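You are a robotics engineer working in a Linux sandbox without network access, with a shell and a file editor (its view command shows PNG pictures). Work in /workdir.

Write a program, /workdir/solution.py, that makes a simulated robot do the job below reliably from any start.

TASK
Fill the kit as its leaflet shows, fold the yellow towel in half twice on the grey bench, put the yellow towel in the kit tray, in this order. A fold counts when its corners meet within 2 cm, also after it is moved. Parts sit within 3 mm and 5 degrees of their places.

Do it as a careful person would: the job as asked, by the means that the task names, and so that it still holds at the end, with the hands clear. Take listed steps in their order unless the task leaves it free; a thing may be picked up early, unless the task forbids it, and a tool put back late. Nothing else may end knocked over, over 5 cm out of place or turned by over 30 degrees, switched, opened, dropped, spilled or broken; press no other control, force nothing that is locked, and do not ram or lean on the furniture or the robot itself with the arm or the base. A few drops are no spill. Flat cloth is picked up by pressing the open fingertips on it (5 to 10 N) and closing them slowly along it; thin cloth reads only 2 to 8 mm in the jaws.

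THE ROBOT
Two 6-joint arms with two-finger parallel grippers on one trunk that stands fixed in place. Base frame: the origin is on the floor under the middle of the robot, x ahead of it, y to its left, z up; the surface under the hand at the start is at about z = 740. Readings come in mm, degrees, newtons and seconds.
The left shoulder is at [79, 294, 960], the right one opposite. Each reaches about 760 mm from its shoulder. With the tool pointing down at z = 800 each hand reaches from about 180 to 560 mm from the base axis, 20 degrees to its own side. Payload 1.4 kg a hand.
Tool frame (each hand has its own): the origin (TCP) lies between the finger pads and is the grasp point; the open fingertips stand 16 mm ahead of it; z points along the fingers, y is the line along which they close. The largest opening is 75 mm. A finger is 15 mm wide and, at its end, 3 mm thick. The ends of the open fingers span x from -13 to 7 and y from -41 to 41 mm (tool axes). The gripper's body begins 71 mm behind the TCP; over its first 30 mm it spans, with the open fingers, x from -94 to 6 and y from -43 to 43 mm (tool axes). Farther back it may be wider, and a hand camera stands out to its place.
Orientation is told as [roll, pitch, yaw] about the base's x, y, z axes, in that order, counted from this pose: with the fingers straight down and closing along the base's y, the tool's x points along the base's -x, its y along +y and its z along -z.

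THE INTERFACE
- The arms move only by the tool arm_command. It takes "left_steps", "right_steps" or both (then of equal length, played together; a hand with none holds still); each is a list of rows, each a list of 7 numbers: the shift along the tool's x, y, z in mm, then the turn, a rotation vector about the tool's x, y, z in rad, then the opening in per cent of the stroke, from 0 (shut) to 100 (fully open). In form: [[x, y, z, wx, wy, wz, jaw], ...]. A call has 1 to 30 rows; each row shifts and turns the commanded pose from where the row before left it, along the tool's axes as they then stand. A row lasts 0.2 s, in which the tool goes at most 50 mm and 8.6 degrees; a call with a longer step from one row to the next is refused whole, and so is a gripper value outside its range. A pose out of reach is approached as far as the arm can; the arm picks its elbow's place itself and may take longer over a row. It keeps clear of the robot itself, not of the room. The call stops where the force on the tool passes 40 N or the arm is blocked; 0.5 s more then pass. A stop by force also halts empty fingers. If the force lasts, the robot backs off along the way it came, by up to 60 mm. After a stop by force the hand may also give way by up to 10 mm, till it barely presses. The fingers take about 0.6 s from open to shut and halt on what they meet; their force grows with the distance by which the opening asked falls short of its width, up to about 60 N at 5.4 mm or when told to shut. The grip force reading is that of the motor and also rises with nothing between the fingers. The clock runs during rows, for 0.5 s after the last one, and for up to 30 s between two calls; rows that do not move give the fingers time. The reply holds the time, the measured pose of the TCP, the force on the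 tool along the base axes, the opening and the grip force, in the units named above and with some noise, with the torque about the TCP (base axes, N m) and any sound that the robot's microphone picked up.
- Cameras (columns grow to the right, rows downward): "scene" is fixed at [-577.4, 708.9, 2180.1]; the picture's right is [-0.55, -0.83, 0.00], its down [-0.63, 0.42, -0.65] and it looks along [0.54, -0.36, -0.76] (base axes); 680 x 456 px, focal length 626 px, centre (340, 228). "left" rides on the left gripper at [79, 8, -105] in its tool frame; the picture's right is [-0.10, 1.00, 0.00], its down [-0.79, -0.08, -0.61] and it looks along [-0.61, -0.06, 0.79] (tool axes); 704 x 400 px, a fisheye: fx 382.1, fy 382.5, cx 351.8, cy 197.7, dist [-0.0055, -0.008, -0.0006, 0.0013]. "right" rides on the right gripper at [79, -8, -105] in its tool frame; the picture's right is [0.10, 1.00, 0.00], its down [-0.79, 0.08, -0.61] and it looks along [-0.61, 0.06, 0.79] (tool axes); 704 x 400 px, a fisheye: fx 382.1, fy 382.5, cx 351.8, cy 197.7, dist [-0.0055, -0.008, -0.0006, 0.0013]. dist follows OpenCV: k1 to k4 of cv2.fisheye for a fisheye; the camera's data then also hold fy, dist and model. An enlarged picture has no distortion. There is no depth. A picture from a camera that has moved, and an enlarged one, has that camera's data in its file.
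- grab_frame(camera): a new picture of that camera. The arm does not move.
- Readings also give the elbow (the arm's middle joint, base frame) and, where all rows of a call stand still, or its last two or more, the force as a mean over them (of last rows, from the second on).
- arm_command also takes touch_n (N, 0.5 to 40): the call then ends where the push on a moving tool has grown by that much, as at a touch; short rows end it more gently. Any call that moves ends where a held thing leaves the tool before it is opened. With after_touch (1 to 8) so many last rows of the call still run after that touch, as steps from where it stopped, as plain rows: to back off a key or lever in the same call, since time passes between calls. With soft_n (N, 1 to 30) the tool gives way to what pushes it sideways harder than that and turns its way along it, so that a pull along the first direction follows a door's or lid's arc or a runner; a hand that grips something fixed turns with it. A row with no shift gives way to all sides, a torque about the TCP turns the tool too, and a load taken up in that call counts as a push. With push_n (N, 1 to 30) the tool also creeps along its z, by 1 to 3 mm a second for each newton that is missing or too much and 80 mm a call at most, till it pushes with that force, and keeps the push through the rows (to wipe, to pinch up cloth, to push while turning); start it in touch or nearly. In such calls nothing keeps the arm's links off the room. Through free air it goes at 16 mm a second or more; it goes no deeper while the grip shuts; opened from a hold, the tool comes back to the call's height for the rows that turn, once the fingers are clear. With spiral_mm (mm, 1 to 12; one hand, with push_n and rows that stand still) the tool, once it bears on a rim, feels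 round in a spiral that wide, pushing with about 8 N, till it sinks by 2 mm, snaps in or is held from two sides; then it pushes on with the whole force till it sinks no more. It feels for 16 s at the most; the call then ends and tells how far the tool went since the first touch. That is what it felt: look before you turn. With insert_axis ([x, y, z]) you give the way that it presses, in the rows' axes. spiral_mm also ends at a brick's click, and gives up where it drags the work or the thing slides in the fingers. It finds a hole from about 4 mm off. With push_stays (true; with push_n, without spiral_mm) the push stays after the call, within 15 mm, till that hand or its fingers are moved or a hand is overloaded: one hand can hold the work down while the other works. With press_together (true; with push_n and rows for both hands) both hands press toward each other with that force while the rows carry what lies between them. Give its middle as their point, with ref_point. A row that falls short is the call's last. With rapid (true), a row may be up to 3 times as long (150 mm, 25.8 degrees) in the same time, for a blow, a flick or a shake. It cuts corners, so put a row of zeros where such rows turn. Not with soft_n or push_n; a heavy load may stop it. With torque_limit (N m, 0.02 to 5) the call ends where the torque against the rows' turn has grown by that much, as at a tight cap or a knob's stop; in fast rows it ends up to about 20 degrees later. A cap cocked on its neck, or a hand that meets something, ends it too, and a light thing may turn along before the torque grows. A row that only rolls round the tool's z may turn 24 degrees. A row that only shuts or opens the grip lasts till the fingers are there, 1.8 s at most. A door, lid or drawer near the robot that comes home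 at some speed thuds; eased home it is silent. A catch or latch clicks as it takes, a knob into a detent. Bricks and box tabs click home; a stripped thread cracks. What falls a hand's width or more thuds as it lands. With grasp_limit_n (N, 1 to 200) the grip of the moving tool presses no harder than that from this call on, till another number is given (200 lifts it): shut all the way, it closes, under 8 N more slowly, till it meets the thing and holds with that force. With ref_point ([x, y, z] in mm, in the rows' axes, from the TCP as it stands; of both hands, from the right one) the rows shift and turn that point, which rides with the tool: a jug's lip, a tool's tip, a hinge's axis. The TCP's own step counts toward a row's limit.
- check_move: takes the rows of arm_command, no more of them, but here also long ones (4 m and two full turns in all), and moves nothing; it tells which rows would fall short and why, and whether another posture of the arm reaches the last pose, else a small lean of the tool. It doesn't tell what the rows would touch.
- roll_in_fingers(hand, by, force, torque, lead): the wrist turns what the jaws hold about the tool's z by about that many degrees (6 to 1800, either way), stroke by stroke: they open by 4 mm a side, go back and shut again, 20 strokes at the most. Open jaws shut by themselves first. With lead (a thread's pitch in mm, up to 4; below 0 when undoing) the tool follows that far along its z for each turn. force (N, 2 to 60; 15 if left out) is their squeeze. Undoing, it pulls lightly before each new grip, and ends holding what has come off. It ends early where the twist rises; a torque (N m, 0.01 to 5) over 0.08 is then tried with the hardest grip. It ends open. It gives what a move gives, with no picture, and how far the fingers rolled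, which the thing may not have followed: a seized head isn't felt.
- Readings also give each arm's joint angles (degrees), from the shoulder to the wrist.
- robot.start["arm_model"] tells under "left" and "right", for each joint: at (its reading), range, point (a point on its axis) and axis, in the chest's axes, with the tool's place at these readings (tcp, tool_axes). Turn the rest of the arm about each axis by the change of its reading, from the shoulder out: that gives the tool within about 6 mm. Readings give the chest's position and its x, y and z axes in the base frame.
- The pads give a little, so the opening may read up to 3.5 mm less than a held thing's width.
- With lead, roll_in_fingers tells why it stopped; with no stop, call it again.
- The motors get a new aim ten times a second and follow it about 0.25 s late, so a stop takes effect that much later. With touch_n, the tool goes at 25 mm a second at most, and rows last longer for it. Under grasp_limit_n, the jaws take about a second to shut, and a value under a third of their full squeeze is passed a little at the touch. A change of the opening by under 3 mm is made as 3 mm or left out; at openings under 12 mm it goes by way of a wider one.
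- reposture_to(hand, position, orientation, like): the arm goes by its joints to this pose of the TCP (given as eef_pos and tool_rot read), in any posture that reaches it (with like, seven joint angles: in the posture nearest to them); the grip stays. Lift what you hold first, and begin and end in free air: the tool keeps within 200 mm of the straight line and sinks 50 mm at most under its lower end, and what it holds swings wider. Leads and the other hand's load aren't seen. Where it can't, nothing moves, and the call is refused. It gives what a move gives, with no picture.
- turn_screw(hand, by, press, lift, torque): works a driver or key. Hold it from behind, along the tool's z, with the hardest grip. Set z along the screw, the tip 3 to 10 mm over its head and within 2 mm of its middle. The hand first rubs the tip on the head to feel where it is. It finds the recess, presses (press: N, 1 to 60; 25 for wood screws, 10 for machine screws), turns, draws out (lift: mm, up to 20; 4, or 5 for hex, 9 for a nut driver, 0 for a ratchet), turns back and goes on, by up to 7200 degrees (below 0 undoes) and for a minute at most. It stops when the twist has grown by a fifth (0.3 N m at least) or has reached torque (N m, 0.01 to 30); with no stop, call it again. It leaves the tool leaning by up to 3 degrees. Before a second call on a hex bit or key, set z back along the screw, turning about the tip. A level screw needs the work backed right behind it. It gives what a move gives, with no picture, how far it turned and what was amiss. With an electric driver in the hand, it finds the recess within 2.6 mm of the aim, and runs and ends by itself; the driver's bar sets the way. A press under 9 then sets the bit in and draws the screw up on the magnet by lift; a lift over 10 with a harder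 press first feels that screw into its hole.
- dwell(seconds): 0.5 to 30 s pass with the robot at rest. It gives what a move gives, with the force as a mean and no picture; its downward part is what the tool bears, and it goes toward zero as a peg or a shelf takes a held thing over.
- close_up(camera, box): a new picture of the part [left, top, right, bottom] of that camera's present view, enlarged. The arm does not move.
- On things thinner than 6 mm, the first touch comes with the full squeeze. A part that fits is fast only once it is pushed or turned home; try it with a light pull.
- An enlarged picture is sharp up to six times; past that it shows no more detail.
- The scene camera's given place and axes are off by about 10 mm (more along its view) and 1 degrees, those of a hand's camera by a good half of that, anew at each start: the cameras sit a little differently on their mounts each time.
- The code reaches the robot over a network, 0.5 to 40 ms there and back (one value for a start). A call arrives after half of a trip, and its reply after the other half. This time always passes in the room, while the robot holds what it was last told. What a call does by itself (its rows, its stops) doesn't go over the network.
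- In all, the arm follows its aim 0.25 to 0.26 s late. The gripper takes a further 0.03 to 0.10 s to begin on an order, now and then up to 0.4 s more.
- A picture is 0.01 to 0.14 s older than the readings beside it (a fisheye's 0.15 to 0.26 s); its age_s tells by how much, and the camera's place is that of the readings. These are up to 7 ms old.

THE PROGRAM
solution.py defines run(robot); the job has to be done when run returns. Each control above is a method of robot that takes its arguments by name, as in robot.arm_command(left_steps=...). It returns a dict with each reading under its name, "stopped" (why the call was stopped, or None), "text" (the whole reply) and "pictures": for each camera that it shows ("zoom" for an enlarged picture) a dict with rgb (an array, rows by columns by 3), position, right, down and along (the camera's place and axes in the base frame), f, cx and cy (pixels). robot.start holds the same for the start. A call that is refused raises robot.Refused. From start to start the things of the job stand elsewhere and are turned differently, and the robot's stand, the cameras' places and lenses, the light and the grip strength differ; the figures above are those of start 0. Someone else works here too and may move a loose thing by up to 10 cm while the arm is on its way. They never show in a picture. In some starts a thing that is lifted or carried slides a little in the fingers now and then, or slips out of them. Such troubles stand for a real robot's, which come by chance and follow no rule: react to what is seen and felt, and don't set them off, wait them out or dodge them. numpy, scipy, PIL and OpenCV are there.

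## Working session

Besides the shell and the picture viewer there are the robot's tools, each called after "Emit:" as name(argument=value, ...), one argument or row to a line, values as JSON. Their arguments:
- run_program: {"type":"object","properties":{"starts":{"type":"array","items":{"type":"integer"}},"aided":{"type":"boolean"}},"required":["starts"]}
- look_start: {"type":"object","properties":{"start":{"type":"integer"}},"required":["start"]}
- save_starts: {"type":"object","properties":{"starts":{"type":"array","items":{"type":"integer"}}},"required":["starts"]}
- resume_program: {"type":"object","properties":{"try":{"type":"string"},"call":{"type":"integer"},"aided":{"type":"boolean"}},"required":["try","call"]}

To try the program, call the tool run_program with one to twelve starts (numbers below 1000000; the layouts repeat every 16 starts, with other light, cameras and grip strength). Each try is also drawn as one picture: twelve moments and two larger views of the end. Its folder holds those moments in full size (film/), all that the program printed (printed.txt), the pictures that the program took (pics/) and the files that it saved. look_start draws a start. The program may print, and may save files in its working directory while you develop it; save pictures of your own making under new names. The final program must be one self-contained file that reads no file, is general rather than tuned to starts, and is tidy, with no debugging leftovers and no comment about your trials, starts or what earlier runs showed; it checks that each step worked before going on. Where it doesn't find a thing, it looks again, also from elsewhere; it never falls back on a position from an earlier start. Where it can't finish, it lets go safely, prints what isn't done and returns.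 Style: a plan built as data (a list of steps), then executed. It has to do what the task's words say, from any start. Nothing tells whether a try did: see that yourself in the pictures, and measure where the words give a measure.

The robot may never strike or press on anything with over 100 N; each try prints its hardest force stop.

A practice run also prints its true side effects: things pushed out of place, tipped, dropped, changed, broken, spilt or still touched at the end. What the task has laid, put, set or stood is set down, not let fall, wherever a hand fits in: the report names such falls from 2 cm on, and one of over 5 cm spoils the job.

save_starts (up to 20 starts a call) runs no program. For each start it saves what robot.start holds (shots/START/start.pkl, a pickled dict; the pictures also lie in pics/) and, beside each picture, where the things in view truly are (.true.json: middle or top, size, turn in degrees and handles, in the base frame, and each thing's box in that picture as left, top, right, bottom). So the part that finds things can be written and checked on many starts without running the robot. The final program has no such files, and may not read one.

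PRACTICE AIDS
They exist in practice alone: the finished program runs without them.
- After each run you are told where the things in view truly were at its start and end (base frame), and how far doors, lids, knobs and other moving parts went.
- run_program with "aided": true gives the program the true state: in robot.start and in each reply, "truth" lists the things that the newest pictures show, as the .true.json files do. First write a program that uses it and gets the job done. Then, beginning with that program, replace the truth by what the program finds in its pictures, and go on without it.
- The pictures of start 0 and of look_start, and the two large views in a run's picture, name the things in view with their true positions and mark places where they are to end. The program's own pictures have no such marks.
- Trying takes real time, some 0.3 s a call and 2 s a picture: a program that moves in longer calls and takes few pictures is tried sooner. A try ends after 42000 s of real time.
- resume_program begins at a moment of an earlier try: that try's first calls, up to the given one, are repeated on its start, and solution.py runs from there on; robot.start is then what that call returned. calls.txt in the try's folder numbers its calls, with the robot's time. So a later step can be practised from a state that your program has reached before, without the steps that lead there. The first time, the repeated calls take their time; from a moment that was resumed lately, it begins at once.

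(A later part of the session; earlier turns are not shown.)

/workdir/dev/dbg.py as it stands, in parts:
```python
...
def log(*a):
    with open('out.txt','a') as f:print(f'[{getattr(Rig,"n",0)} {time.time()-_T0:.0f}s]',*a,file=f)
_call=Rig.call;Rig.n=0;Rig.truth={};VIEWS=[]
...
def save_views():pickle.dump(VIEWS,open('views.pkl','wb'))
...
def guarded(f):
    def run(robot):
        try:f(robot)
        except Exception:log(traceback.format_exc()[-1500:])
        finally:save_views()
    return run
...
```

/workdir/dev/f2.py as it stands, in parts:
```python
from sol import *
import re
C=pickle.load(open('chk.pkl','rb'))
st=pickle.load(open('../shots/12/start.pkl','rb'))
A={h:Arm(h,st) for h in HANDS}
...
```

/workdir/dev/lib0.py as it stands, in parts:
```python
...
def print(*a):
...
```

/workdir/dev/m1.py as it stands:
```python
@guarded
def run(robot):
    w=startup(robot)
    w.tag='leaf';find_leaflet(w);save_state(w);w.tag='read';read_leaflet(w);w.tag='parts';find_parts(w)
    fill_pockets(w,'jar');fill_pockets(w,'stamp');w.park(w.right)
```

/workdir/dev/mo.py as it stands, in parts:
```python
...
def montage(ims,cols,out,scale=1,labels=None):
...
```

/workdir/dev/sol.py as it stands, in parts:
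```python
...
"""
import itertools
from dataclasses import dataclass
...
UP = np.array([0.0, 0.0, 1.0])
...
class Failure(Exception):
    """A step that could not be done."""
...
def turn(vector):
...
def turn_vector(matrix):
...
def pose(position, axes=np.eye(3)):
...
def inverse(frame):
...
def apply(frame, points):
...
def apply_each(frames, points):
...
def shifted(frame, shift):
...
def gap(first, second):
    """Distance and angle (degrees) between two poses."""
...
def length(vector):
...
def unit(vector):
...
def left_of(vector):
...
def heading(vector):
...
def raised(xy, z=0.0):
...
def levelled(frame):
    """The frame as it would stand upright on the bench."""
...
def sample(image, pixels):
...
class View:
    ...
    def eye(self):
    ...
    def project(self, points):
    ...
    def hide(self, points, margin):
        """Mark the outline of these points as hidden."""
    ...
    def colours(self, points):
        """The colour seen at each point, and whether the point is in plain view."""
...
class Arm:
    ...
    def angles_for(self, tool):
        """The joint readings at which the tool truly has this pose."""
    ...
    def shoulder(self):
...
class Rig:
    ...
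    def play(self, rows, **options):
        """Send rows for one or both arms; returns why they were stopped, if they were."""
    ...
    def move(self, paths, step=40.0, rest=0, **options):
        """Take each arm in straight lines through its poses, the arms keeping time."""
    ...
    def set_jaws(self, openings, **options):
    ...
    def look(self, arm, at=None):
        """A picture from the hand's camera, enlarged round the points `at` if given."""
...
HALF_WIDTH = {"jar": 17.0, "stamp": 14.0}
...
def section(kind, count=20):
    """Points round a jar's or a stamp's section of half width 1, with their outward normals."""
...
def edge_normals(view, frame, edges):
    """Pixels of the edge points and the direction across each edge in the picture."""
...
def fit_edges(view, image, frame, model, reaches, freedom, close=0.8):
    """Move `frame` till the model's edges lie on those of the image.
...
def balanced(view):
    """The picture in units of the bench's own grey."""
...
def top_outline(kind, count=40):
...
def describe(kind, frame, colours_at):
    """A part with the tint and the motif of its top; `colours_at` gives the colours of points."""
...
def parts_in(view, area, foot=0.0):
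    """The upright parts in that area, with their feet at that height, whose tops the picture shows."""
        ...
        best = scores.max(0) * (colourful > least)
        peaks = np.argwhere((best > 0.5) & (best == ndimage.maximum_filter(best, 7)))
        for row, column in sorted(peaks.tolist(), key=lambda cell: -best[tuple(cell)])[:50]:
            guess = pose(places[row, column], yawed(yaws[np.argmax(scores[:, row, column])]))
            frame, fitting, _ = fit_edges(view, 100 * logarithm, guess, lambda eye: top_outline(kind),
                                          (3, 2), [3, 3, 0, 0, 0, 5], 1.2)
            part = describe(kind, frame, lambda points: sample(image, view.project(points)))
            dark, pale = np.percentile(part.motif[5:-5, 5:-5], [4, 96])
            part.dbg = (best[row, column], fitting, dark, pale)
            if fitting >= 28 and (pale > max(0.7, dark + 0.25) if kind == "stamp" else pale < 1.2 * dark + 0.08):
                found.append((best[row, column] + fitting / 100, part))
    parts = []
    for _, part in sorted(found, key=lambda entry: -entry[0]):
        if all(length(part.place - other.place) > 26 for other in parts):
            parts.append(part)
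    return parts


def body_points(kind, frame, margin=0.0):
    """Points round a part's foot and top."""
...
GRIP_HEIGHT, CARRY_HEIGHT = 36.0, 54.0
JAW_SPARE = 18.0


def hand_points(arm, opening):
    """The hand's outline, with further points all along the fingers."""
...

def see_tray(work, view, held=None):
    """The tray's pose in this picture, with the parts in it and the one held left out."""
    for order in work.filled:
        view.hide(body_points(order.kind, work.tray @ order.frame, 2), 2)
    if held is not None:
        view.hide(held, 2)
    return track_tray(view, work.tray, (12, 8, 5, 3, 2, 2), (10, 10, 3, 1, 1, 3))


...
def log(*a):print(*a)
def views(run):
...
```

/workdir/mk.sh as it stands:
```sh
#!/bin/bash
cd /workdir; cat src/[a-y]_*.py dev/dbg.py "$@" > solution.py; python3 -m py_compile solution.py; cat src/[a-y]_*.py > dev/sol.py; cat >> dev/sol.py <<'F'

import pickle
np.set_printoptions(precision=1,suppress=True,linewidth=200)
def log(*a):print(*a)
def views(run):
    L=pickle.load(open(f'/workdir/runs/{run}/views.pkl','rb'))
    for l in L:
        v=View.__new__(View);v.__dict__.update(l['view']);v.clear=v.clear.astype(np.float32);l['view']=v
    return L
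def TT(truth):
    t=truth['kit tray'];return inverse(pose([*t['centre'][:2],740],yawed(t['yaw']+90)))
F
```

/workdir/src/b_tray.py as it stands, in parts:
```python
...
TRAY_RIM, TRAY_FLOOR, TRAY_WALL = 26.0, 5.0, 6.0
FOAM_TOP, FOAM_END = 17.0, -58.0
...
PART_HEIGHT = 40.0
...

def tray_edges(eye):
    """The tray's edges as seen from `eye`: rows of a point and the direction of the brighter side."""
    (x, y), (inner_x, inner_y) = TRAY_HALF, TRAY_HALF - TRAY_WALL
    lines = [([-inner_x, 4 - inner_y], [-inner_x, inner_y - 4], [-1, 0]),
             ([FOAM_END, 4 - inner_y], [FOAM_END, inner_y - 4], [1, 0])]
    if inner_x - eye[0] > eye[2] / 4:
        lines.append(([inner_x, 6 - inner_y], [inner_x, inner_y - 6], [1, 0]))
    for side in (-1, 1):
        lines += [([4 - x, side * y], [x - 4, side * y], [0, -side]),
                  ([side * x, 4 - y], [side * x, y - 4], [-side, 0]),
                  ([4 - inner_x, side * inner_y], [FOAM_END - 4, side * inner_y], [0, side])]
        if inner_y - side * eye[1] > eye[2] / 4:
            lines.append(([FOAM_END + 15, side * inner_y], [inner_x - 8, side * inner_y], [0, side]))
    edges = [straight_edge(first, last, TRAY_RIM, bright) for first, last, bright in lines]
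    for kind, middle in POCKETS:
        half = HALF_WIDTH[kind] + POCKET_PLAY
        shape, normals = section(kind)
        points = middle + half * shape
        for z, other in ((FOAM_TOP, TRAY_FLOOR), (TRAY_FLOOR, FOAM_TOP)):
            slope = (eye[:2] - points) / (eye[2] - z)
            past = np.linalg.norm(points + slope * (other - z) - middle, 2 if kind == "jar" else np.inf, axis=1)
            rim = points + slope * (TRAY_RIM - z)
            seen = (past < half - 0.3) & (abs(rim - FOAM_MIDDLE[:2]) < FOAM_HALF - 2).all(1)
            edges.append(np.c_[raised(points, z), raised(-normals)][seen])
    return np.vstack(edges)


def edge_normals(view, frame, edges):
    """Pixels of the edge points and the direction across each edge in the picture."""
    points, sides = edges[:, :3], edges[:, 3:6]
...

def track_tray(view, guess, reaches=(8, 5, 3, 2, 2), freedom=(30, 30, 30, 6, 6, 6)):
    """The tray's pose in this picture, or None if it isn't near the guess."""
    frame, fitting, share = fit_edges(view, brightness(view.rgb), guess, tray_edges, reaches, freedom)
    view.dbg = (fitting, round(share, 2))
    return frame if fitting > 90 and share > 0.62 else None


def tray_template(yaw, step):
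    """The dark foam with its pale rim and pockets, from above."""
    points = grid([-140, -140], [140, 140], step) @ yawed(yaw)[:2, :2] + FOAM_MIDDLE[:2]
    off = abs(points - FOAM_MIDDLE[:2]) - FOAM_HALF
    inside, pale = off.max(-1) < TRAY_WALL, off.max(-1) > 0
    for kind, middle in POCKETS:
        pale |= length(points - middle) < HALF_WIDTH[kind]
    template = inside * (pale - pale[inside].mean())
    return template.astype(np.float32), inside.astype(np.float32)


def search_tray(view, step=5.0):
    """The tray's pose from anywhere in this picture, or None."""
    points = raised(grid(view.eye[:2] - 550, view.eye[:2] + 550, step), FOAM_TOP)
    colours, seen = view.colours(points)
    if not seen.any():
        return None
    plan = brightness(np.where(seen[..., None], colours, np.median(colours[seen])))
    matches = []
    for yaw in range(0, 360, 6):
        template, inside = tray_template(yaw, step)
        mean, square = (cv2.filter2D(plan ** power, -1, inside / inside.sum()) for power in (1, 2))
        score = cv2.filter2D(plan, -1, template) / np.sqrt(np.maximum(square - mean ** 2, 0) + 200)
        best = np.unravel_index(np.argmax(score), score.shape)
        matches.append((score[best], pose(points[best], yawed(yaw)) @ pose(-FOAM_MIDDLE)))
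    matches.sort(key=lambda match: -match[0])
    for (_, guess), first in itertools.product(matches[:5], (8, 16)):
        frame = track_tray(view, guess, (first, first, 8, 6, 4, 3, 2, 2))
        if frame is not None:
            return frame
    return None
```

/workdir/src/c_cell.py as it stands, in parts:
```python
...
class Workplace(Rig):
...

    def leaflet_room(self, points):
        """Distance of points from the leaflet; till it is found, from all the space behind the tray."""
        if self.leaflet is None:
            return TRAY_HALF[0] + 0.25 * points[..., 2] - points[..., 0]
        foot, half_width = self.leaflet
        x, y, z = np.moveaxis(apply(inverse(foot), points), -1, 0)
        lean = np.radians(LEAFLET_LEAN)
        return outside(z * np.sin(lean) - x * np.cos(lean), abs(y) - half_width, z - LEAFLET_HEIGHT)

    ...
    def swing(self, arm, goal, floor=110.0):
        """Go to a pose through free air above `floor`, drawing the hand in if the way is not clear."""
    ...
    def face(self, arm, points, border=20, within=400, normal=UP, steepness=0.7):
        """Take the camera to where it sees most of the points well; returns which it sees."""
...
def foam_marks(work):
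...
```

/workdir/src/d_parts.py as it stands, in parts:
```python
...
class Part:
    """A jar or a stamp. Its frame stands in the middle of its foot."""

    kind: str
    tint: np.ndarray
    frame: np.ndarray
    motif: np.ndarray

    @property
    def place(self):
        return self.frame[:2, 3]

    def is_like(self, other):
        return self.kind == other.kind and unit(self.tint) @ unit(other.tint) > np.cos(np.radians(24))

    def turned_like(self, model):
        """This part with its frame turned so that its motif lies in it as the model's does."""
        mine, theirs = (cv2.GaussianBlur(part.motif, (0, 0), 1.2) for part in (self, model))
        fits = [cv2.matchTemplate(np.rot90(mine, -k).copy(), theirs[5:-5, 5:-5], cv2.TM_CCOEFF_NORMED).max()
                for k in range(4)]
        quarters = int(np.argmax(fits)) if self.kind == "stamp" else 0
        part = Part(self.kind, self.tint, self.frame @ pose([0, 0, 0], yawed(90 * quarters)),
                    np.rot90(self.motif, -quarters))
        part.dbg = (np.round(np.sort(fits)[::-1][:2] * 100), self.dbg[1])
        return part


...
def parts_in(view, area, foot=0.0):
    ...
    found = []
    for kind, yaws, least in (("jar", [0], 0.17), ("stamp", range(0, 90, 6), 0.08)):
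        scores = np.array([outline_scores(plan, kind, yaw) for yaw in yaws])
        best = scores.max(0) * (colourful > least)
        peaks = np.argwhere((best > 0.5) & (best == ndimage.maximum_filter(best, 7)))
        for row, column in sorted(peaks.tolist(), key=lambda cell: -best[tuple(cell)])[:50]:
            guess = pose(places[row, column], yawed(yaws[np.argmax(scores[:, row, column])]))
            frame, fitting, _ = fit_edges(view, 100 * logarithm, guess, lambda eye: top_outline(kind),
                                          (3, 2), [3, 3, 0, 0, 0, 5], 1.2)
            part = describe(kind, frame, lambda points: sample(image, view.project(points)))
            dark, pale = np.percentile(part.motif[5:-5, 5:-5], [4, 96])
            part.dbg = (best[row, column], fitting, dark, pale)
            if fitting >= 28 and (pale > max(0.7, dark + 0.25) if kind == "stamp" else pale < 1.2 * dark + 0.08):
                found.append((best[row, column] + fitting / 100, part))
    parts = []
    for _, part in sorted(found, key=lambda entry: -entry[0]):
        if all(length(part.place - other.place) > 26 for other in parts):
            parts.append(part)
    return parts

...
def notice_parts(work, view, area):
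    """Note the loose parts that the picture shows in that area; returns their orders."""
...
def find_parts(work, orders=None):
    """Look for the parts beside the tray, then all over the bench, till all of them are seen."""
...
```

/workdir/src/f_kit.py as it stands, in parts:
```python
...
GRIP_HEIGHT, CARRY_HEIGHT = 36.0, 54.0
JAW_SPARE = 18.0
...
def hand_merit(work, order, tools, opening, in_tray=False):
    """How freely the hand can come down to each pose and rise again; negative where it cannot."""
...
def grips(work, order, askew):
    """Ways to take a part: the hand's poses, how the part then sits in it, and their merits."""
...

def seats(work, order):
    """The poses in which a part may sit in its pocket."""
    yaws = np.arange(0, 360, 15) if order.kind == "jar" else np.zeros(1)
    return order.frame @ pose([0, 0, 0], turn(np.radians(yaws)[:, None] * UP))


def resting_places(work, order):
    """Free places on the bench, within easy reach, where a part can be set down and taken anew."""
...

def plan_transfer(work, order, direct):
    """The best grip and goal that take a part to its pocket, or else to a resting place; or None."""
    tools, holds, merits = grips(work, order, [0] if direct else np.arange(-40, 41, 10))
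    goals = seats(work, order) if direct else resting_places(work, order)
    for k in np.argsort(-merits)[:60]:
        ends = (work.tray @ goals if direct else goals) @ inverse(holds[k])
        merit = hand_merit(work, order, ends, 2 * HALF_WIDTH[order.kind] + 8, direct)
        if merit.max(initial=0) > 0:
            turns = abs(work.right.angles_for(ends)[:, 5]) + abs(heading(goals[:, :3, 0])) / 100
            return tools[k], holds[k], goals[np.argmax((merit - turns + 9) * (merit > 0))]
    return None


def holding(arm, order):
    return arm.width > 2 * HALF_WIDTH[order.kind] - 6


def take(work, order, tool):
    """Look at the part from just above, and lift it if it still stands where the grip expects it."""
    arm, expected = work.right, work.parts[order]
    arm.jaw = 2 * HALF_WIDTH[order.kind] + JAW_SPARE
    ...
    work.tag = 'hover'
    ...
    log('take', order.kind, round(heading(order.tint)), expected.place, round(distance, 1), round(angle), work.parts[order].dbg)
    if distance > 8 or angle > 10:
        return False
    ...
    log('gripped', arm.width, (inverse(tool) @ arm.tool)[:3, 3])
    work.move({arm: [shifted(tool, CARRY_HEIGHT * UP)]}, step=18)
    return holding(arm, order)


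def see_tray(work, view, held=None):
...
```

View /workdir/dev/v.png

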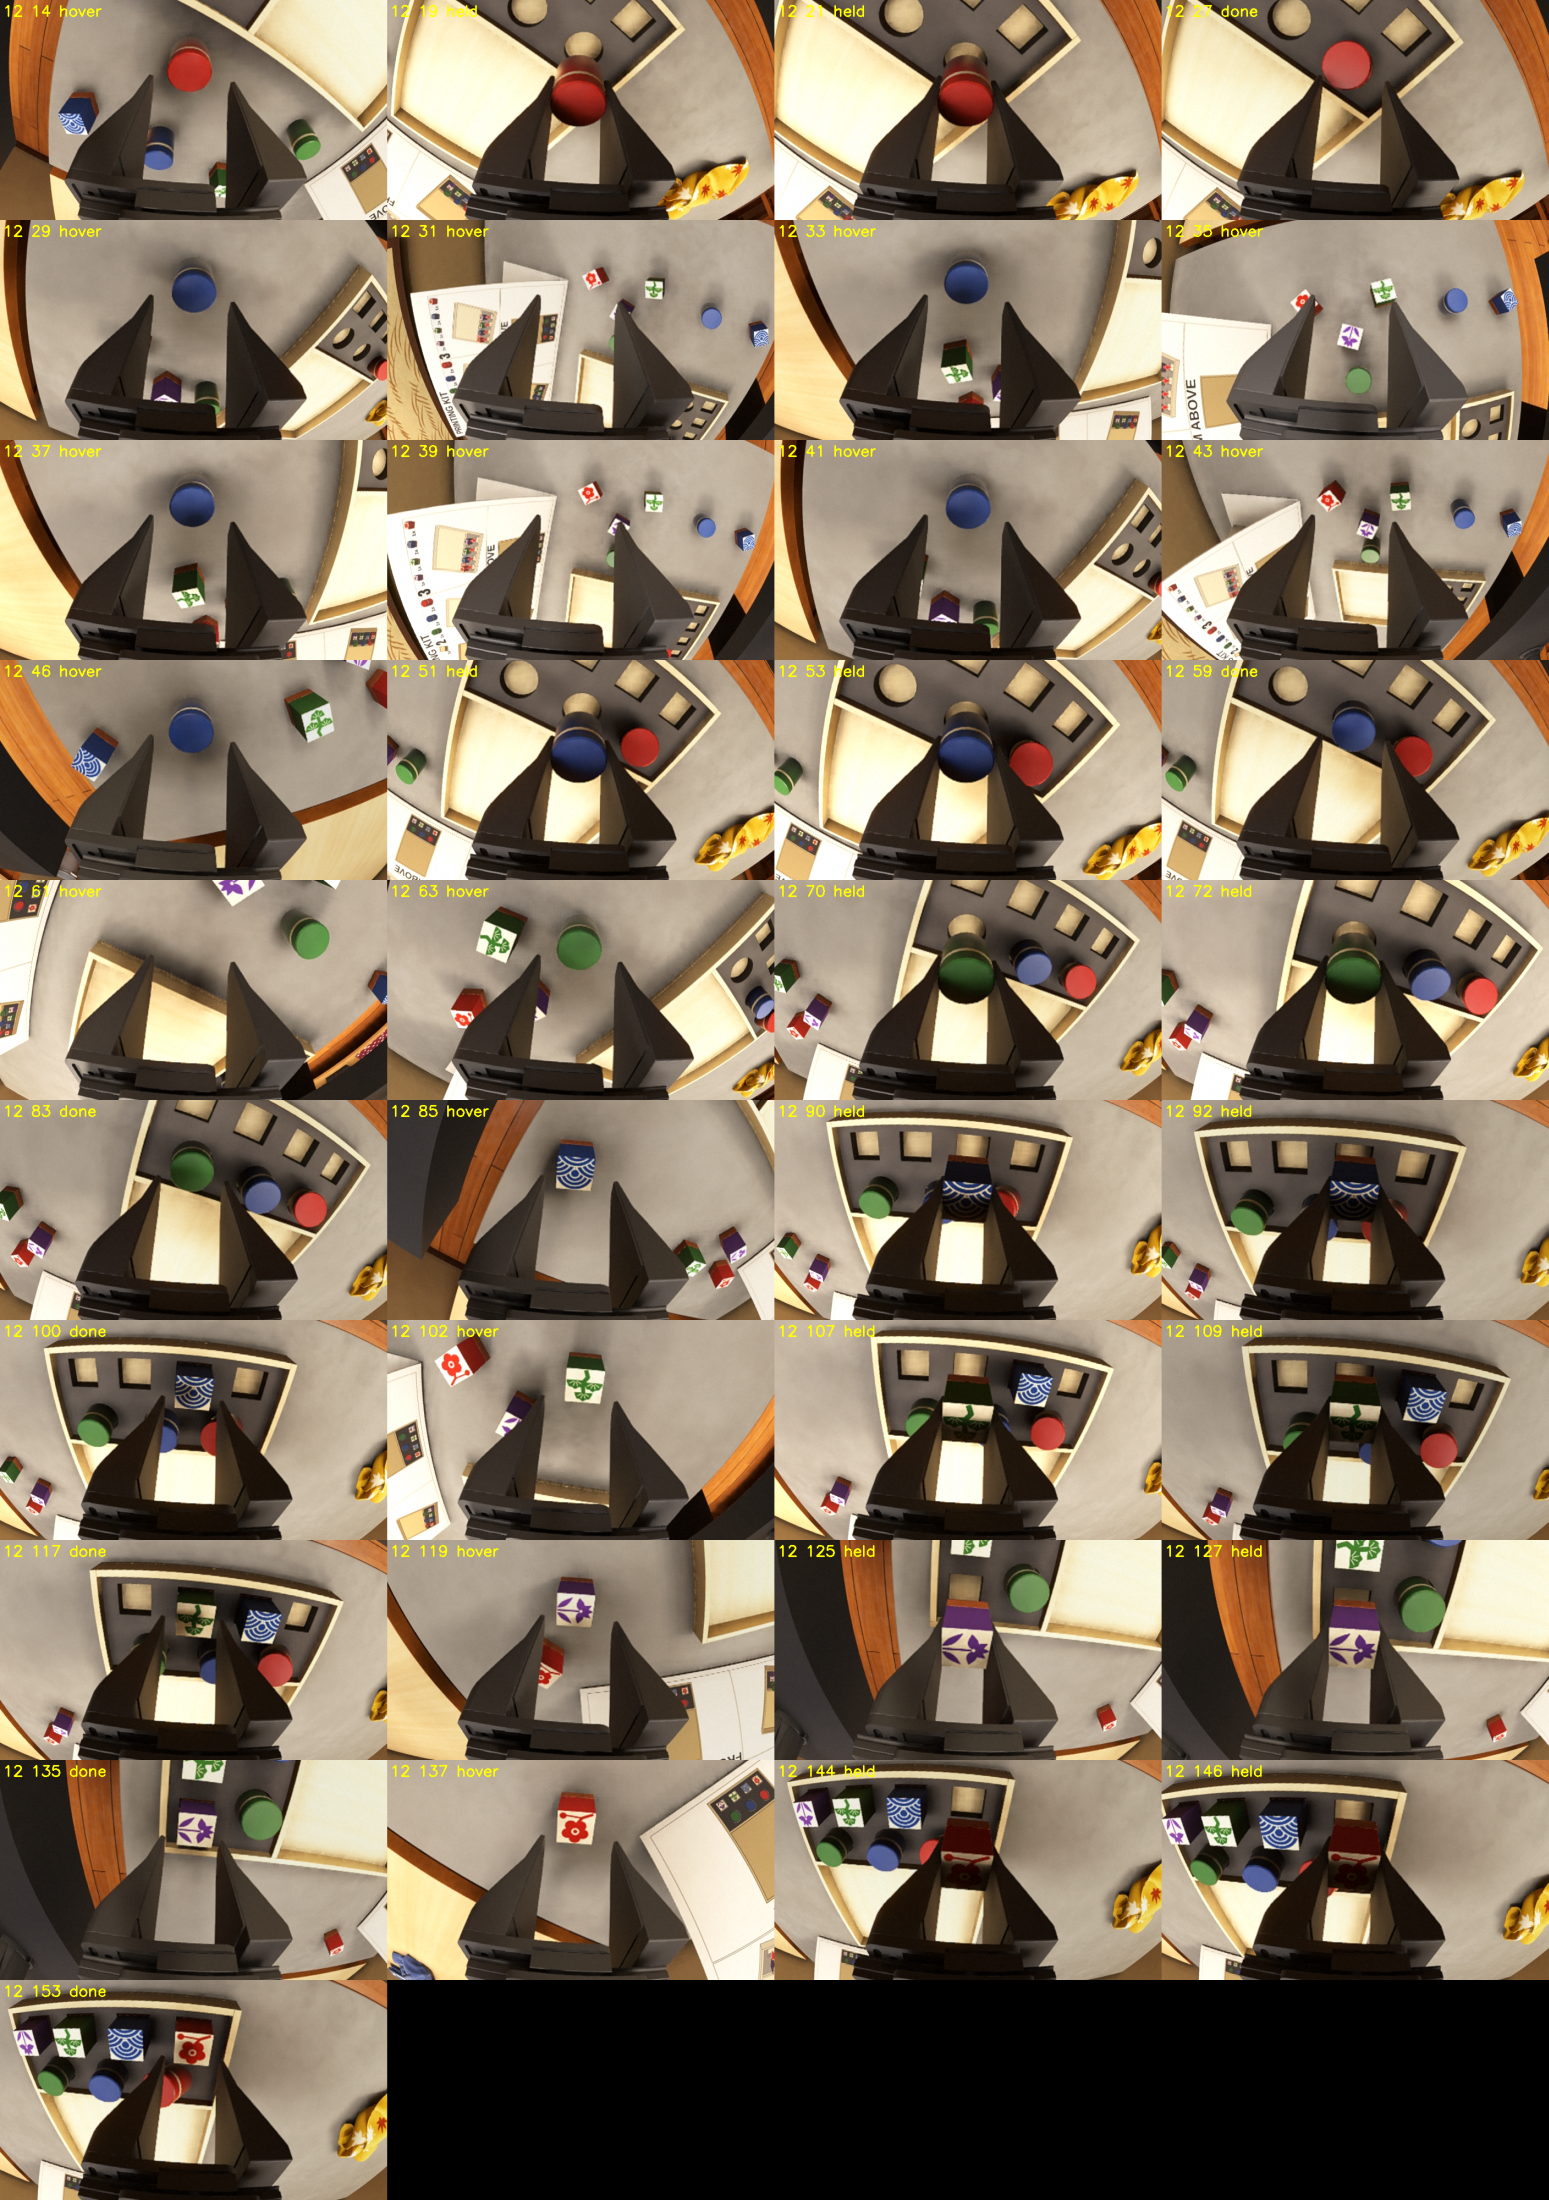

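```bash
cd /workdir && python3 - <<'E'
s=open('src/f_kit.py').read()
s=s.replace('''def see_tray(''','''def part_edges(kind, eye):
    """A part's edges as seen from `eye`: rows of a point, its outward side and the edge's direction."""
    top = top_outline(kind)
    top = np.c_[top, np.cross(top[:, 3:], UP)]
    facing = np.sum((eye - top[:, :3]) * top[:, 3:6], 1) > 0
    foot = top[facing] * [1, 1, 0, 1, 1, 1, 1, 1, 1]
    corners = top[:, :3] if kind == "jar" else body_points(kind, np.eye(4))
    sideways = unit(corners[:, :2] - eye[:2]) @ left_of(eye[:2])
    flanks = [[*corner[:2], z, *raised(unit(corner[:2])), *UP] for z in range(2, 30, 3)
              for corner in corners[[np.argmin(sideways), np.argmax(sideways)]]]
    return np.vstack([top, foot, flanks])


def seen_hold(view, tool, kind, hold):
    """How the part sits in the hand by this picture; it may have slid or swung in the fingers."""
    image = np.log(cv2.GaussianBlur(np.float32(view.rgb), (0, 0), 1.0) + 12)
    slides = np.array(list(itertools.product(range(-8, 9), [0], range(-4, 15, 2), [0], range(-18, 19, 3), [0])))
    frames = tool @ pose(slides[:, :3], turn(np.radians(slides[:, 3:]))) @ hold
    edges = part_edges(kind, apply(inverse(tool @ hold), view.eye))
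    across = edge_normals(view, tool @ hold, edges)[1]
    pixels = view.project(apply_each(frames, edges[:, :3]))
    steps = length(sample(image, pixels + 1.5 * across) - sample(image, pixels - 1.5 * across))
    scores = np.mean(steps / (steps + 0.15), 1) - 0.004 * length(slides * [1, 0, 1, 0, 0.5, 0])
    guess = frames[np.argmax(scores)] @ inverse(hold)
    plain = copy.copy(view)
    plain.clear = np.ones_like(view.clear)

    def model(_):
        return np.c_[apply(hold, edges[:, :3]), edges[:, 3:6] @ hold[:3, :3].T, edges[:, 6:] @ hold[:3, :3].T]

    frame, _, share = fit_edges(plain, 100 * image, guess, model, (5, 3, 2), [2, 2, 1, 0.3, 1.5, 0.3], 1.0)
    view.dbg = (slides[np.argmax(scores)][::2], round(scores.max(), 2), round(share, 2))
    return inverse(tool) @ frame @ hold if share > 0.5 else hold


def see_tray(''')
open('src/f_kit.py','w').write(s)
s=open('src/a_base.py').read()
s=s.replace("import itertools","import copy\nimport itertools")
open('src/a_base.py','w').write(s)
E
./mk.sh dev/m1.py; cd dev; cat > t8.py <<'E'
from sol import *
from mo import montage
import sys
ims=[]
for r in sys.argv[1:]:
  for v in views(r):
    w=v['view']
    if v['tag']=='held' and 'hold' in v:
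        h=seen_hold(w,v['tool'],v['kind'],v['hold']);d=h@inverse(v['hold']);print(v['n'],v['kind'],*w.dbg,d[:3,3],np.degrees(turn_vector(d[:3,:3])),'foot',h[:3,3]-v['hold'][:3,3])
        F=v['tool']@h;E=part_edges(v['kind'],apply(inverse(F),w.eye));P=w.project(apply(F,E[:,:3]))
        im=cv2.resize(np.uint8(255*(w.rgb[70:250,280:420,::-1]/255)**.6),None,fx=2,fy=2,interpolation=cv2.INTER_CUBIC)
        for p in P:cv2.circle(im,tuple(np.round((p-[280,70]+.5)*2-.5).astype(int).tolist()),1,(0,255,255),-1)
        ims.append(im)
    if r=='036_start12' and v['n'] in(29,33):
        im=balanced(w);p=describe('jar',pose([-61,-265,0]),lambda q:sample(im,w.project(q)));print(np.percentile(p.motif[5:-5,5:-5],[4,96]),p.tint,fit_edges(w,100*np.log(im+.25),p.frame,lambda e:top_outline('jar'),(6,3,2),[3,3,0,0,0,5],1.2)[1:])
montage(ims[::2],7,'v.png',.8)
E
python3 t8.py 036_start12
```

```text
19 jar [ 1 -2 -9] 0.76 0.78 [ 1.7 -0.1 -3.4] [-0.5 -8.2  0.1] foot [-3.5  0.2 -3.7]
21 jar [-1 -2 -3] 0.76 0.75 [-2.8  0.2  0.8] [-0.1 -1.7 -0. ] foot [-3.9  0.3  0.8]
[0.2 0.3] [-0.3 -0.4] (40, np.float64(1.0))
[0.1 0.4] [-0.3 -0.4] (37, np.float64(0.925))
51 jar [ 3  0 -6] 0.76 0.74 [ 3.8  0.  -1.6] [-0.8 -7.7 -0.1] foot [-1.   0.5 -1.9]
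53 jar [ 4 -2 -6] 0.76 0.79 [ 4.1  0.  -2.1] [-0.8 -7.6 -0.1] foot [-0.7  0.6 -2.5]
70 jar [ 3 -2 -6] 0.75 0.77 [ 3.7  0.1 -2.6] [ 0.5 -8.1  0. ] foot [-1.4 -0.2 -3. ]
72 jar [ 3 -2 -6] 0.73 0.7 [ 3.8  0.4 -2.5] [ 0.2 -7.9  0.1] foot [-1.2  0.3 -2.8]
90 stamp [-1  0 -3] 0.86 0.97 [-0.8  0.4 -0.2] [-0.2 -2.4  0.2] foot [-2.3  0.5 -0.3]
92 stamp [-1  0 -3] 0.79 0.8 [-1.2  0.5  0.7] [-0.3 -1.9 -0.2] foot [-2.4  0.7  0.7]
107 stamp [ 0 -2  0] 0.87 0.84 [-0.1  0.2 -1.6] [-0.4 -0.9  0.1] foot [-0.7  0.4 -1.6]
109 stamp [ 1 -4  0] 0.8 0.81 [ 0.2  0.3 -2.5] [-0.3 -0.9 -0. ] foot [-0.4  0.5 -2.6]
125 stamp [-2 -4  0] 0.75 0.96 [-0.9  0.1 -5.8] [ 0.2 -1.6 -0.5] foot [-1.9 -0.  -5.8]
127 stamp [-3 -4  0] 0.71 0.81 [-1.3  0.3 -6.4] [-0.1 -2.3 -0.6] foot [-2.7  0.4 -6.4]
144 stamp [-4 -4  0] 0.78 0.77 [-1.   0.1 -8. ] [-0.6  0.4  0.4] foot [-0.8  0.5 -8. ]
146 stamp [-4 -4  0] 0.7 0.76 [-2.6  0.4 -6.5] [-0.8 -1.9  0. ] foot [-3.8  0.9 -6.4]
```

View /workdir/dev/v.png

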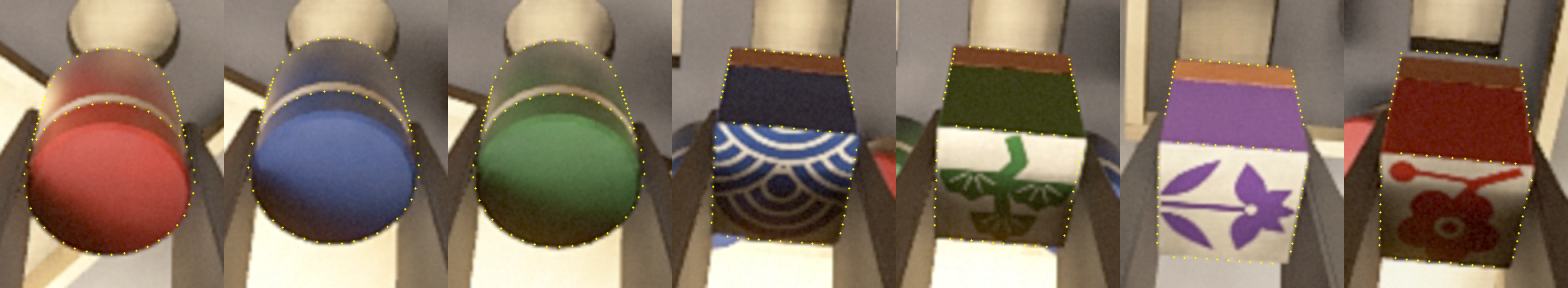

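```bash
cd /workdir/dev; cat > t9.py <<'E'
from sol import *
off={19:[1,0,1.6],51:[-.3,0,-.5],70:[-.6,0,.3],90:[1.2,0,-.1],107:[0,0,2],125:[1.7,0,3.5],144:[1.3,0,3.1]}
for v in views('036_start12'):
    if v['n'] in off:
        w=v['view'];F=v['tool']@pose(-np.array(off[v['n']]));h=HALF_WIDTH[v['kind']]
        z=np.arange(-8,50,.5);c=np.log(w.colours(apply(F,np.c_[0*z+h,0*z,36-z]))[0]+12.);g=length(np.gradient(c,axis=0));pk=(g==ndimage.maximum_filter(g,5))&(g>.04)
        x=np.arange(-h-6,-h+6,.25);c=np.log(w.colours(apply(F,np.c_[x,0*x,0*x-4]))[0]+12.);g2=length(np.gradient(c,axis=0))
        print(v['kind'],z[pk],(g[pk]*100).round(),'far',x[g2.argmax()])
E
python3 t9.py
```

```text
jar [ 6.5 15.  19.  21.5 27.  30.  33.  41.  44.  46.  49.5] [25.  5.  6.  5.  6. 38. 48. 31. 18.  4.  5.] far -17.25
jar [ 4.  15.5 28.  32.  35.  40.  43.  47.5] [38.  4. 49. 56.  5. 21. 10.  4.] far -16.5
jar [ 6.  11.  16.  24.  29.  33.  38.5 41.5 44.5] [35.  5.  5.  6. 32. 53.  5. 36. 14.] far -17.25
stamp [ 2.5  4.5  6.  12.5 18.5 19.  20.5 23.  24.5 29.  31.5 38.5 41.5 44.5 47.  49.5] [ 70.  10.   7.  32.   4.   4.   5.   7.   8.   9.   6. 107.  75.  87.  96.  16.] far -14.25
stamp [ 1.5  8.  10.5 15.  17.  19.  20.5 24.  28.5 30.5 32.5 35.  40.  42.  46.5 49.5] [ 52.  14.  23.  11.   5.   5.   7.  10.   6.  10.  10.   9. 124.  58.  40.   8.] far -13.5
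stamp [ 2.5  7.  12.5 14.5 40.5] [15.  5. 17. 16. 62.] far -15.75
stamp [-7.  -4.  -1.5  4.  15.  20.  23.  27.5 30.  31.  33.5 35.  36.5 40.5 42.  46.  49.5] [ 12.   6.  39.  44.  26.   7.  14.   9.   5.   5.   9.  15.   8.  20.  20. 104.   8.] far -17.5
```

```bash
cd /workdir && python3 - <<'E'
s=open('src/f_kit.py').read()
a=s.index("def part_edges(");b=s.index("def seen_hold(")
s=s[:a]+'''def part_edges(kind, eye):
    """A part's edges as seen from `eye`: rows of a point, its outward side and the edge's direction."""
    shape, normals = section(kind, 40)
    facing = np.sum((eye[:2] - HALF_WIDTH[kind] * shape) * normals, 1) > 0
    lines = [np.c_[raised(half * shape, z), raised(normals)][facing] for half, z in SIDE_LINES[kind]]
    edges = np.vstack([top_outline(kind), *lines])
    return np.c_[edges, np.cross(edges[:, 3:], UP)]


'''+s[b:]
s=s.replace("JAW_SPARE = 18.0\n",'''JAW_SPARE = 18.0
# Half width and height of the lines that run round a part's side.
SIDE_LINES = {"jar": [(15.3, 0), (16, 26.5), (17, 32)], "stamp": [(13, 0), (14, 12)]}
''')
open('src/f_kit.py','w').write(s)
s=open('src/d_parts.py').read()
s=s.replace('''else pale < 1.2 * dark + 0.08):''','''else rough < 0.03):''').replace('''            part.dbg = (best[row, column], fitting, dark, pale)
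''','''            rough = np.std((part.motif - cv2.GaussianBlur(part.motif, (0, 0), 4))[5:-5, 5:-5])
            part.dbg = (best[row, column], fitting, round(float(rough), 3))
''')
open('src/d_parts.py','w').write(s)
E
./mk.sh dev/m1.py; cd dev; python3 t8.py 036_start12; python3 -c "
from sol import *
R={'jar':[],'stamp':[]}
for r in ('036_start12','034_start7','034_start0'):
 for v in views(r):
  if v['tag'] in('hover','parts'):
    for p in parts_in(v['view'],np.array([[-195,-430],[220,-130.]])):R[p.kind].append(p.dbg[2])
print(sorted(R['jar'])[-12:],sorted(R['stamp'])[:10])"
```

```text
19 jar [-1 -2  0] 0.76 0.77 [-1.8  0.2 -1.2] [-0.4  1.   0. ] foot [-1.2  0.4 -1.2]
21 jar [-1 -2  0] 0.8 0.82 [-1.6  0.2 -0.6] [-0.1  0.3  0. ] foot [-1.4  0.3 -0.6]
[0.2 0.3] [-0.3 -0.4] (40, np.float64(1.0))
[0.1 0.4] [-0.3 -0.4] (37, np.float64(0.925))
51 jar [1 0 0] 0.79 0.79 [0.2 0.3 1. ] [-0.1  0.6 -0. ] foot [0.5 0.3 1. ]
53 jar [1 0 0] 0.8 0.79 [0.4 0.3 0.5] [-0.4  0.7  0. ] foot [0.9 0.6 0.5]
70 jar [0 0 0] 0.78 0.76 [-0.1  0.4  0.1] [ 0.6  0.5 -0. ] foot [0.2 0.  0.1]
72 jar [0 0 0] 0.78 0.78 [0.  0.6 0.2] [ 0.2  0.7 -0. ] foot [0.5 0.5 0.2]
90 stamp [-1  0  0] 0.85 0.87 [-0.1  0.4 -1.2] [-0.1 -1.3  0.2] foot [-0.9  0.4 -1.2]
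92 stamp [-1  0  0] 0.8 0.82 [-0.5  0.5 -0.2] [-0.2 -0.8 -0. ] foot [-1.   0.6 -0.2]
107 stamp [ 0 -2  0] 0.86 0.7 [ 0.4  0.1 -2.3] [-0.2  0.2 -0.2] foot [ 0.6  0.2 -2.3]
109 stamp [ 1 -4  0] 0.8 0.78 [ 1.5  0.4 -4.4] [-0.2 -0.   0.1] foot [ 1.4  0.5 -4.4]
125 stamp [-2 -4  0] 0.77 0.97 [-0.4  0.1 -6.2] [ 0.1 -0.6 -0.5] foot [-0.8  0.  -6.2]
127 stamp [-3 -4  0] 0.73 0.92 [-0.9  0.3 -6.4] [ 0.1 -0.9 -0.5] foot [-1.5  0.3 -6.4]
144 stamp [-4 -4  0] 0.78 0.87 [-2.   0.1 -6.9] [-0.3 -0.7  0.3] foot [-2.4  0.3 -6.9]
146 stamp [-4 -4  0] 0.73 0.82 [-2.   0.4 -7. ] [-0.2 -0.8  0.1] foot [-2.5  0.6 -7. ]
[0.006, 0.006, 0.006, 0.006, 0.006, 0.006, 0.007, 0.007, 0.007, 0.007, 0.01, 0.011] [0.099, 0.101, 0.109, 0.12, 0.12, 0.128, 0.129, 0.133, 0.137, 0.138]
```

View /workdir/dev/v.png

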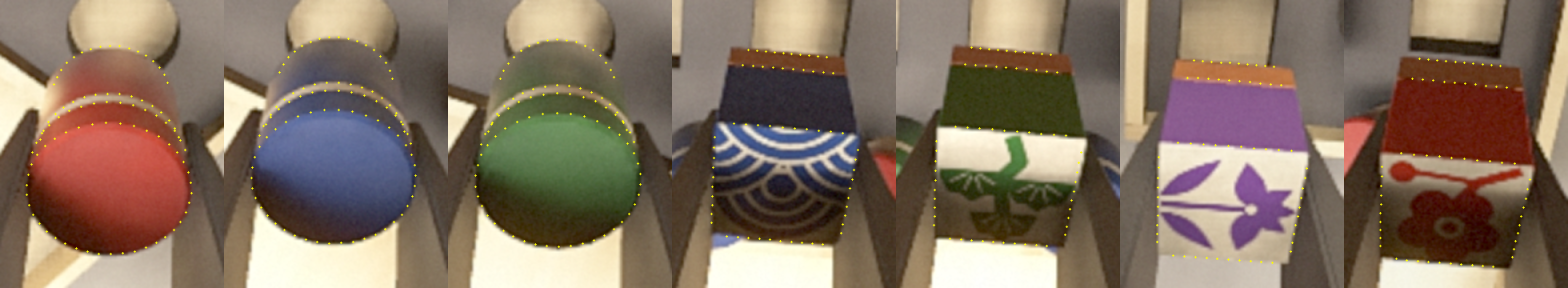

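```bash
cd /workdir && python3 - <<'E'
s=open('src/b_tray.py').read()
s=s.replace("def tray_edges(eye):","def tray_edges(eye, taken):")
s=s.replace('''    """The tray's edges as seen from `eye`: rows of a point and the direction of the brighter side."""''','''    """The tray's edges that `eye` sees past the parts in the pockets `taken`.

    Each row holds a point and the direction of the edge's brighter side.
    """''')
s=s.replace('''            edges.append(np.c_[raised(points, z), raised(-normals)][seen])
    return np.vstack(edges)''','''            edges.append(np.c_[raised(points, z), raised(-normals)][seen])
    edges = np.vstack(edges)
    for middle, z in itertools.product(taken, np.linspace(FOAM_TOP, TRAY_FLOOR + PART_HEIGHT, 3)):
        sight = eye - edges[:, :3]
        edges = edges[length(edges[:, :2] + sight[:, :2] * (z - edges[:, 2:3]) / sight[:, 2:] - middle) > 22]
    return edges''')
s=s.replace("def track_tray(view, guess, reaches=(8, 5, 3, 2, 2), freedom=(30, 30, 30, 6, 6, 6)):","def track_tray(view, guess, reaches, taken=(), freedom=(30, 30, 30, 6, 6, 6)):")
s=s.replace("guess, tray_edges, reaches, freedom)","guess, lambda eye: tray_edges(eye, taken),\n                                      reaches, freedom)")
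s=s.replace("return frame if fitting > 90 and share > 0.62 else None","return frame if fitting > 90 and share > 0.62 or fitting > 45 and share > 0.85 else None")
s=s.replace("def search_tray(view, step=5.0):","def search_tray(view, taken=(), step=5.0):").replace("(first, first, 8, 6, 4, 3, 2, 2))","(first, first, 8, 6, 4, 3, 2, 2), taken)")
s=s.replace("def tray_template(yaw, step):","def tray_template(yaw, step, taken):").replace("tray_template(yaw, step)\n","tray_template(yaw, step, taken)\n")
s=s.replace('''        pale |= length(points - middle) < HALF_WIDTH[kind]
''','''        pale |= length(points - middle) < HALF_WIDTH[kind]
    for middle in taken:
        inside &= length(points - middle) > 22
''')
open('src/b_tray.py','w').write(s)

s=open('src/c_cell.py').read()
s=s.replace('''    def leaflet_room(''','''    @property
    def taken(self):
        return [order.place for order in self.filled]

    def leaflet_room(''')
s+='''

def refind_tray(work, arm):
    """Look where the tray stands now."""
    for shift in ([0, 0, 0], [0, -90, 0], [0, 90, 0], [90, 0, 0]):
        work.face(arm, foam_marks(work) + shift, border=50, within=450)
        view = work.look(arm)
        tray = track_tray(view, work.tray, (12, 8, 5, 3, 2, 2), work.taken)
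        tray = search_tray(view, work.taken) if tray is None else tray
        if tray is not None:
            log('refind', tray[:3, 3], heading(tray[:3, 0]))
            work.tray = levelled(tray)
            return
    raise Failure("the kit tray was lost from sight")
'''
open('src/c_cell.py','w').write(s)

s=open('src/d_parts.py').read()
s=s.replace("            dark, pale = np.percentile(part.motif[5:-5, 5:-5], [4, 96])\n","")
s=s.replace('''(pale > max(0.7, dark + 0.25) if kind == "stamp" else rough < 0.03)''','''(rough < 0.03 if kind == "jar" else rough > 0.04 and part.motif.max() > 0.5)''')
open('src/d_parts.py','w').write(s)

s=open('src/f_kit.py').read()
s=s.replace("range(-4, 15, 2)","range(-8, 15, 2)")
a=s.index("def see_tray(")
s=s[:a]+'''def tray_near(work, view):
    """The tray's pose as this picture shows it, if it is still where it was."""
    return track_tray(view, work.tray, (12, 8, 5, 3, 2, 2), work.taken, (10, 10, 3, 1, 1, 3))


def line_up(work, order, hold, seat):
    """Bring the held part just over its pocket; returns how it is held and where the seat is."""
    arm, tray = work.right, work.tray
    for clearance in (22, 15):
        view = work.look(arm)
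        VIEWS[-1].update(hold=hold, kind=order.kind)
        hold = seen_hold(view, arm.tool, order.kind, hold)
        d = view.dbg
        view.hide(body_points(order.kind, arm.tool @ hold, 2), 2)
        tray = tray_near(work, view)
        log('  hold', *d, 'tray', view.dbg)
        if tray is None or not holding(arm, order):
            return hold, None
        work.tray = levelled(tray)
        work.move({arm: [shifted(tray @ seat @ inverse(hold), clearance * UP)]}, step=12, rest=1)
    return hold, tray @ seat


def sink(work, hold, seat):
    """Lower the part into its pocket, feeling for the pocket if the part stays on the rim."""
    arm, goal = work.right, seat @ inverse(hold)
    depth = FOAM_TOP - TRAY_FLOOR

    def offset():
        return (inverse(seat) @ arm.tool @ hold)[:3, 3]

    for search in (0, 3, 5):
        for _ in range(5):
            if length(offset()[:2]) < 0.7 and offset()[2] > depth:
                break
            work.move({arm: [shifted(goal, (depth + 3) * UP)]}, step=6, rest=1)
        o = offset()
        work.move({arm: [shifted(goal, (depth - 7) * UP)]}, step=2.5, rest=1)
        log('  down', o, offset(), work.last['right_ft_force'])
        if search and offset()[2] > depth - 4:
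            work.play({arm: [[0] * 7] * 3}, push_n=6, spiral_mm=search, insert_axis=(-arm.tool[2, :3]).tolist())
            log('  spiral', offset(), work.last['stopped'], work.last['text'][:200])
        if offset()[2] < depth - 4:
            work.move({arm: [goal]}, step=3, rest=1)
            return True
    return False


def is_seated(work, view, order):
    """Whether the picture shows the part down in its pocket, the right way round."""
    tray = tray_near(work, view)
    seat = (work.tray if tray is None else tray) @ order.frame
    for part in parts_in(view, seat[:2, 3] + [[-40], [40]], seat[2, 3]):
        distance, angle = gap(seat, part.turned_like(order).frame)
        log('  seated', view.dbg, round(distance, 1), round(angle, 1), part.dbg)
        if part.is_like(order) and distance < 2.5 and (order.kind == "jar" or angle < 4):
            return True
    return False


def insert(work, order, hold, seat):
    """Put the held part into its pocket, and take it up again as long as it does not sit well."""
    arm, width = work.right, 2 * HALF_WIDTH[order.kind]
    for _ in range(4):
        above = shifted(work.tray @ seat @ inverse(hold), (CARRY_HEIGHT - TRAY_FLOOR) * UP)
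        if not (work.swing(arm, above, GRIP_HEIGHT + CARRY_HEIGHT) and holding(arm, order)):
            break
        work.tag = 'held'
        hold, place = line_up(work, order, hold, seat)
        if place is None:
            refind_tray(work, arm)
        elif sink(work, hold, place):
            goal = arm.tool
            work.set_jaws({arm: width + 8})
            work.move({arm: [shifted(goal, 25 * UP)]}, step=9)
            arm.jaw = width + JAW_SPARE
            work.move({arm: [shifted(goal, 55 * UP)]}, rest=2)
            work.filled.add(order)
            work.tag = 'done'
            if is_seated(work, work.look(arm), order):
                return
            work.filled.remove(order)
            work.move({arm: [shifted(goal, 4 * UP)]}, step=12, rest=1)
            work.set_jaws({arm: 0})
    set_down(work, order, hold, best_goal(work, order, hold, False))


def set_down(work, order, hold, place):
    """Stand the held part on the bench, and see where it is."""
    arm = work.right
    if holding(arm, order):
        if place is None:
            raise Failure(f"there is no room to set the {order.kind} down")
        work.swing(arm, shifted(place @ inverse(hold), 22 * UP), GRIP_HEIGHT + CARRY_HEIGHT)
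        goal = place @ inverse(seen_hold(work.look(arm), arm.tool, order.kind, hold))
        work.move({arm: [shifted(goal, 8 * UP), shifted(goal, -UP)]}, step=5, rest=1)
        work.set_jaws({arm: 2 * HALF_WIDTH[order.kind] + JAW_SPARE})
        work.move({arm: [shifted(goal, 45 * UP)]}, step=15, rest=2)
        work.tag = 'rest'
        if order in notice_parts(work, work.look(arm), place[:2, 3] + [[-80], [80]]):
            return
    find_parts(work, [order])


def fill_pockets(work, kind):
    """Put all parts of this kind into their pockets, the nearest first."""
    for _ in range(25):
        pending = [order for order in work.parts if order.kind == kind]
        if not pending:
            return
        pending.sort(key=lambda order: length(work.parts[order].place - work.right.shoulder[:2]))
        for direct, order in itertools.product((True, False), pending):
            transfer = plan_transfer(work, order, direct)
            if transfer:
                break
        else:
            raise Failure(f"no {kind} that is left can be reached")
        tool, hold, goal = transfer
        if take(work, order, tool):
            (insert if direct else set_down)(work, order, hold, goal)
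    raise Failure(f"not every {kind} went into its pocket")
'''
a=s.index("def plan_transfer(");b=s.index("def holding(")
s=s[:a]+'''def best_goal(work, order, hold, direct):
    """The seat, or else the resting place, that is easiest to reach with the part so held; or None."""
    goals = seats(order) if direct else resting_places(work, order)
    tools = (work.tray @ goals if direct else goals) @ inverse(hold)
    merit = hand_merit(work, order, tools, 2 * HALF_WIDTH[order.kind] + 8, direct)
    turns = abs(work.right.angles_for(tools)[:, 5]) + abs(heading(goals[:, :3, 0])) / 100
    return goals[np.argmax(np.where(merit > 0, merit - turns, -np.inf))] if (merit > 0).any() else None


def plan_transfer(work, order, direct):
    """The best grip and goal that take a part to its pocket, or else to a resting place; or None."""
    tools, holds, merits = grips(work, order, [0] if direct else np.arange(-40, 41, 10))
    for k in np.argsort(-merits)[:60]:
        goal = best_goal(work, order, holds[k], direct)
        if goal is not None:
            return tools[k], holds[k], goal
    return None


'''+s[b:]
s=s.replace("def seats(work, order):","def seats(order):")
s=s.replace('''    work.move({arm: [shifted(tool, CARRY_HEIGHT * UP)]}, step=18)
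    return holding(arm, order)''','''    work.move({arm: [shifted(tool, CARRY_HEIGHT * UP)]}, step=18)
    if holding(arm, order):
        del work.parts[order]
    return holding(arm, order)''')
s=s.replace("if distance > 8 or angle > 10:",'if distance > 8 or angle > 10 and order.kind == "stamp":')
open('src/f_kit.py','w').write(s)
s=open('src/d_parts.py').read()
s=s.replace("[3, 3, 0, 0, 0, 5], 1.2)",'[3, 3, 0, 0, 0, 5 * (kind == "stamp")], 1.2)')
open('src/d_parts.py','w').write(s)
s=open('dev/dbg.py').read()
s=s.replace("""    with open('out.txt','a') as f:print(f'[{getattr(Rig,"n",0)} {time.time()-_T0:.0f}s]',*a,file=f)""","""    import re
    t=' '.join(map(str,a));t=re.sub(r'np\\.\\w+|array|, dtype=\\w+|[()]','',t);t=re.sub(r'(\\.\\d\\d)\\d+',r'\\1',t);t=re.sub(r' +',' ',t).replace('[ ','[').replace(' ]',']')
    with open('out.txt','a') as f:print(f'{getattr(Rig,"n",0)}:',t,file=f)""").replace("finally:save_views()","finally:save_views();log('real time',round(time.time()-_T0))")
open('dev/dbg.py','w').write(s)
E
./mk.sh dev/m1.py; git add -A >/dev/null; git commit -qm kit
```

```text
bash: git: command not found
bash: git: command not found
```

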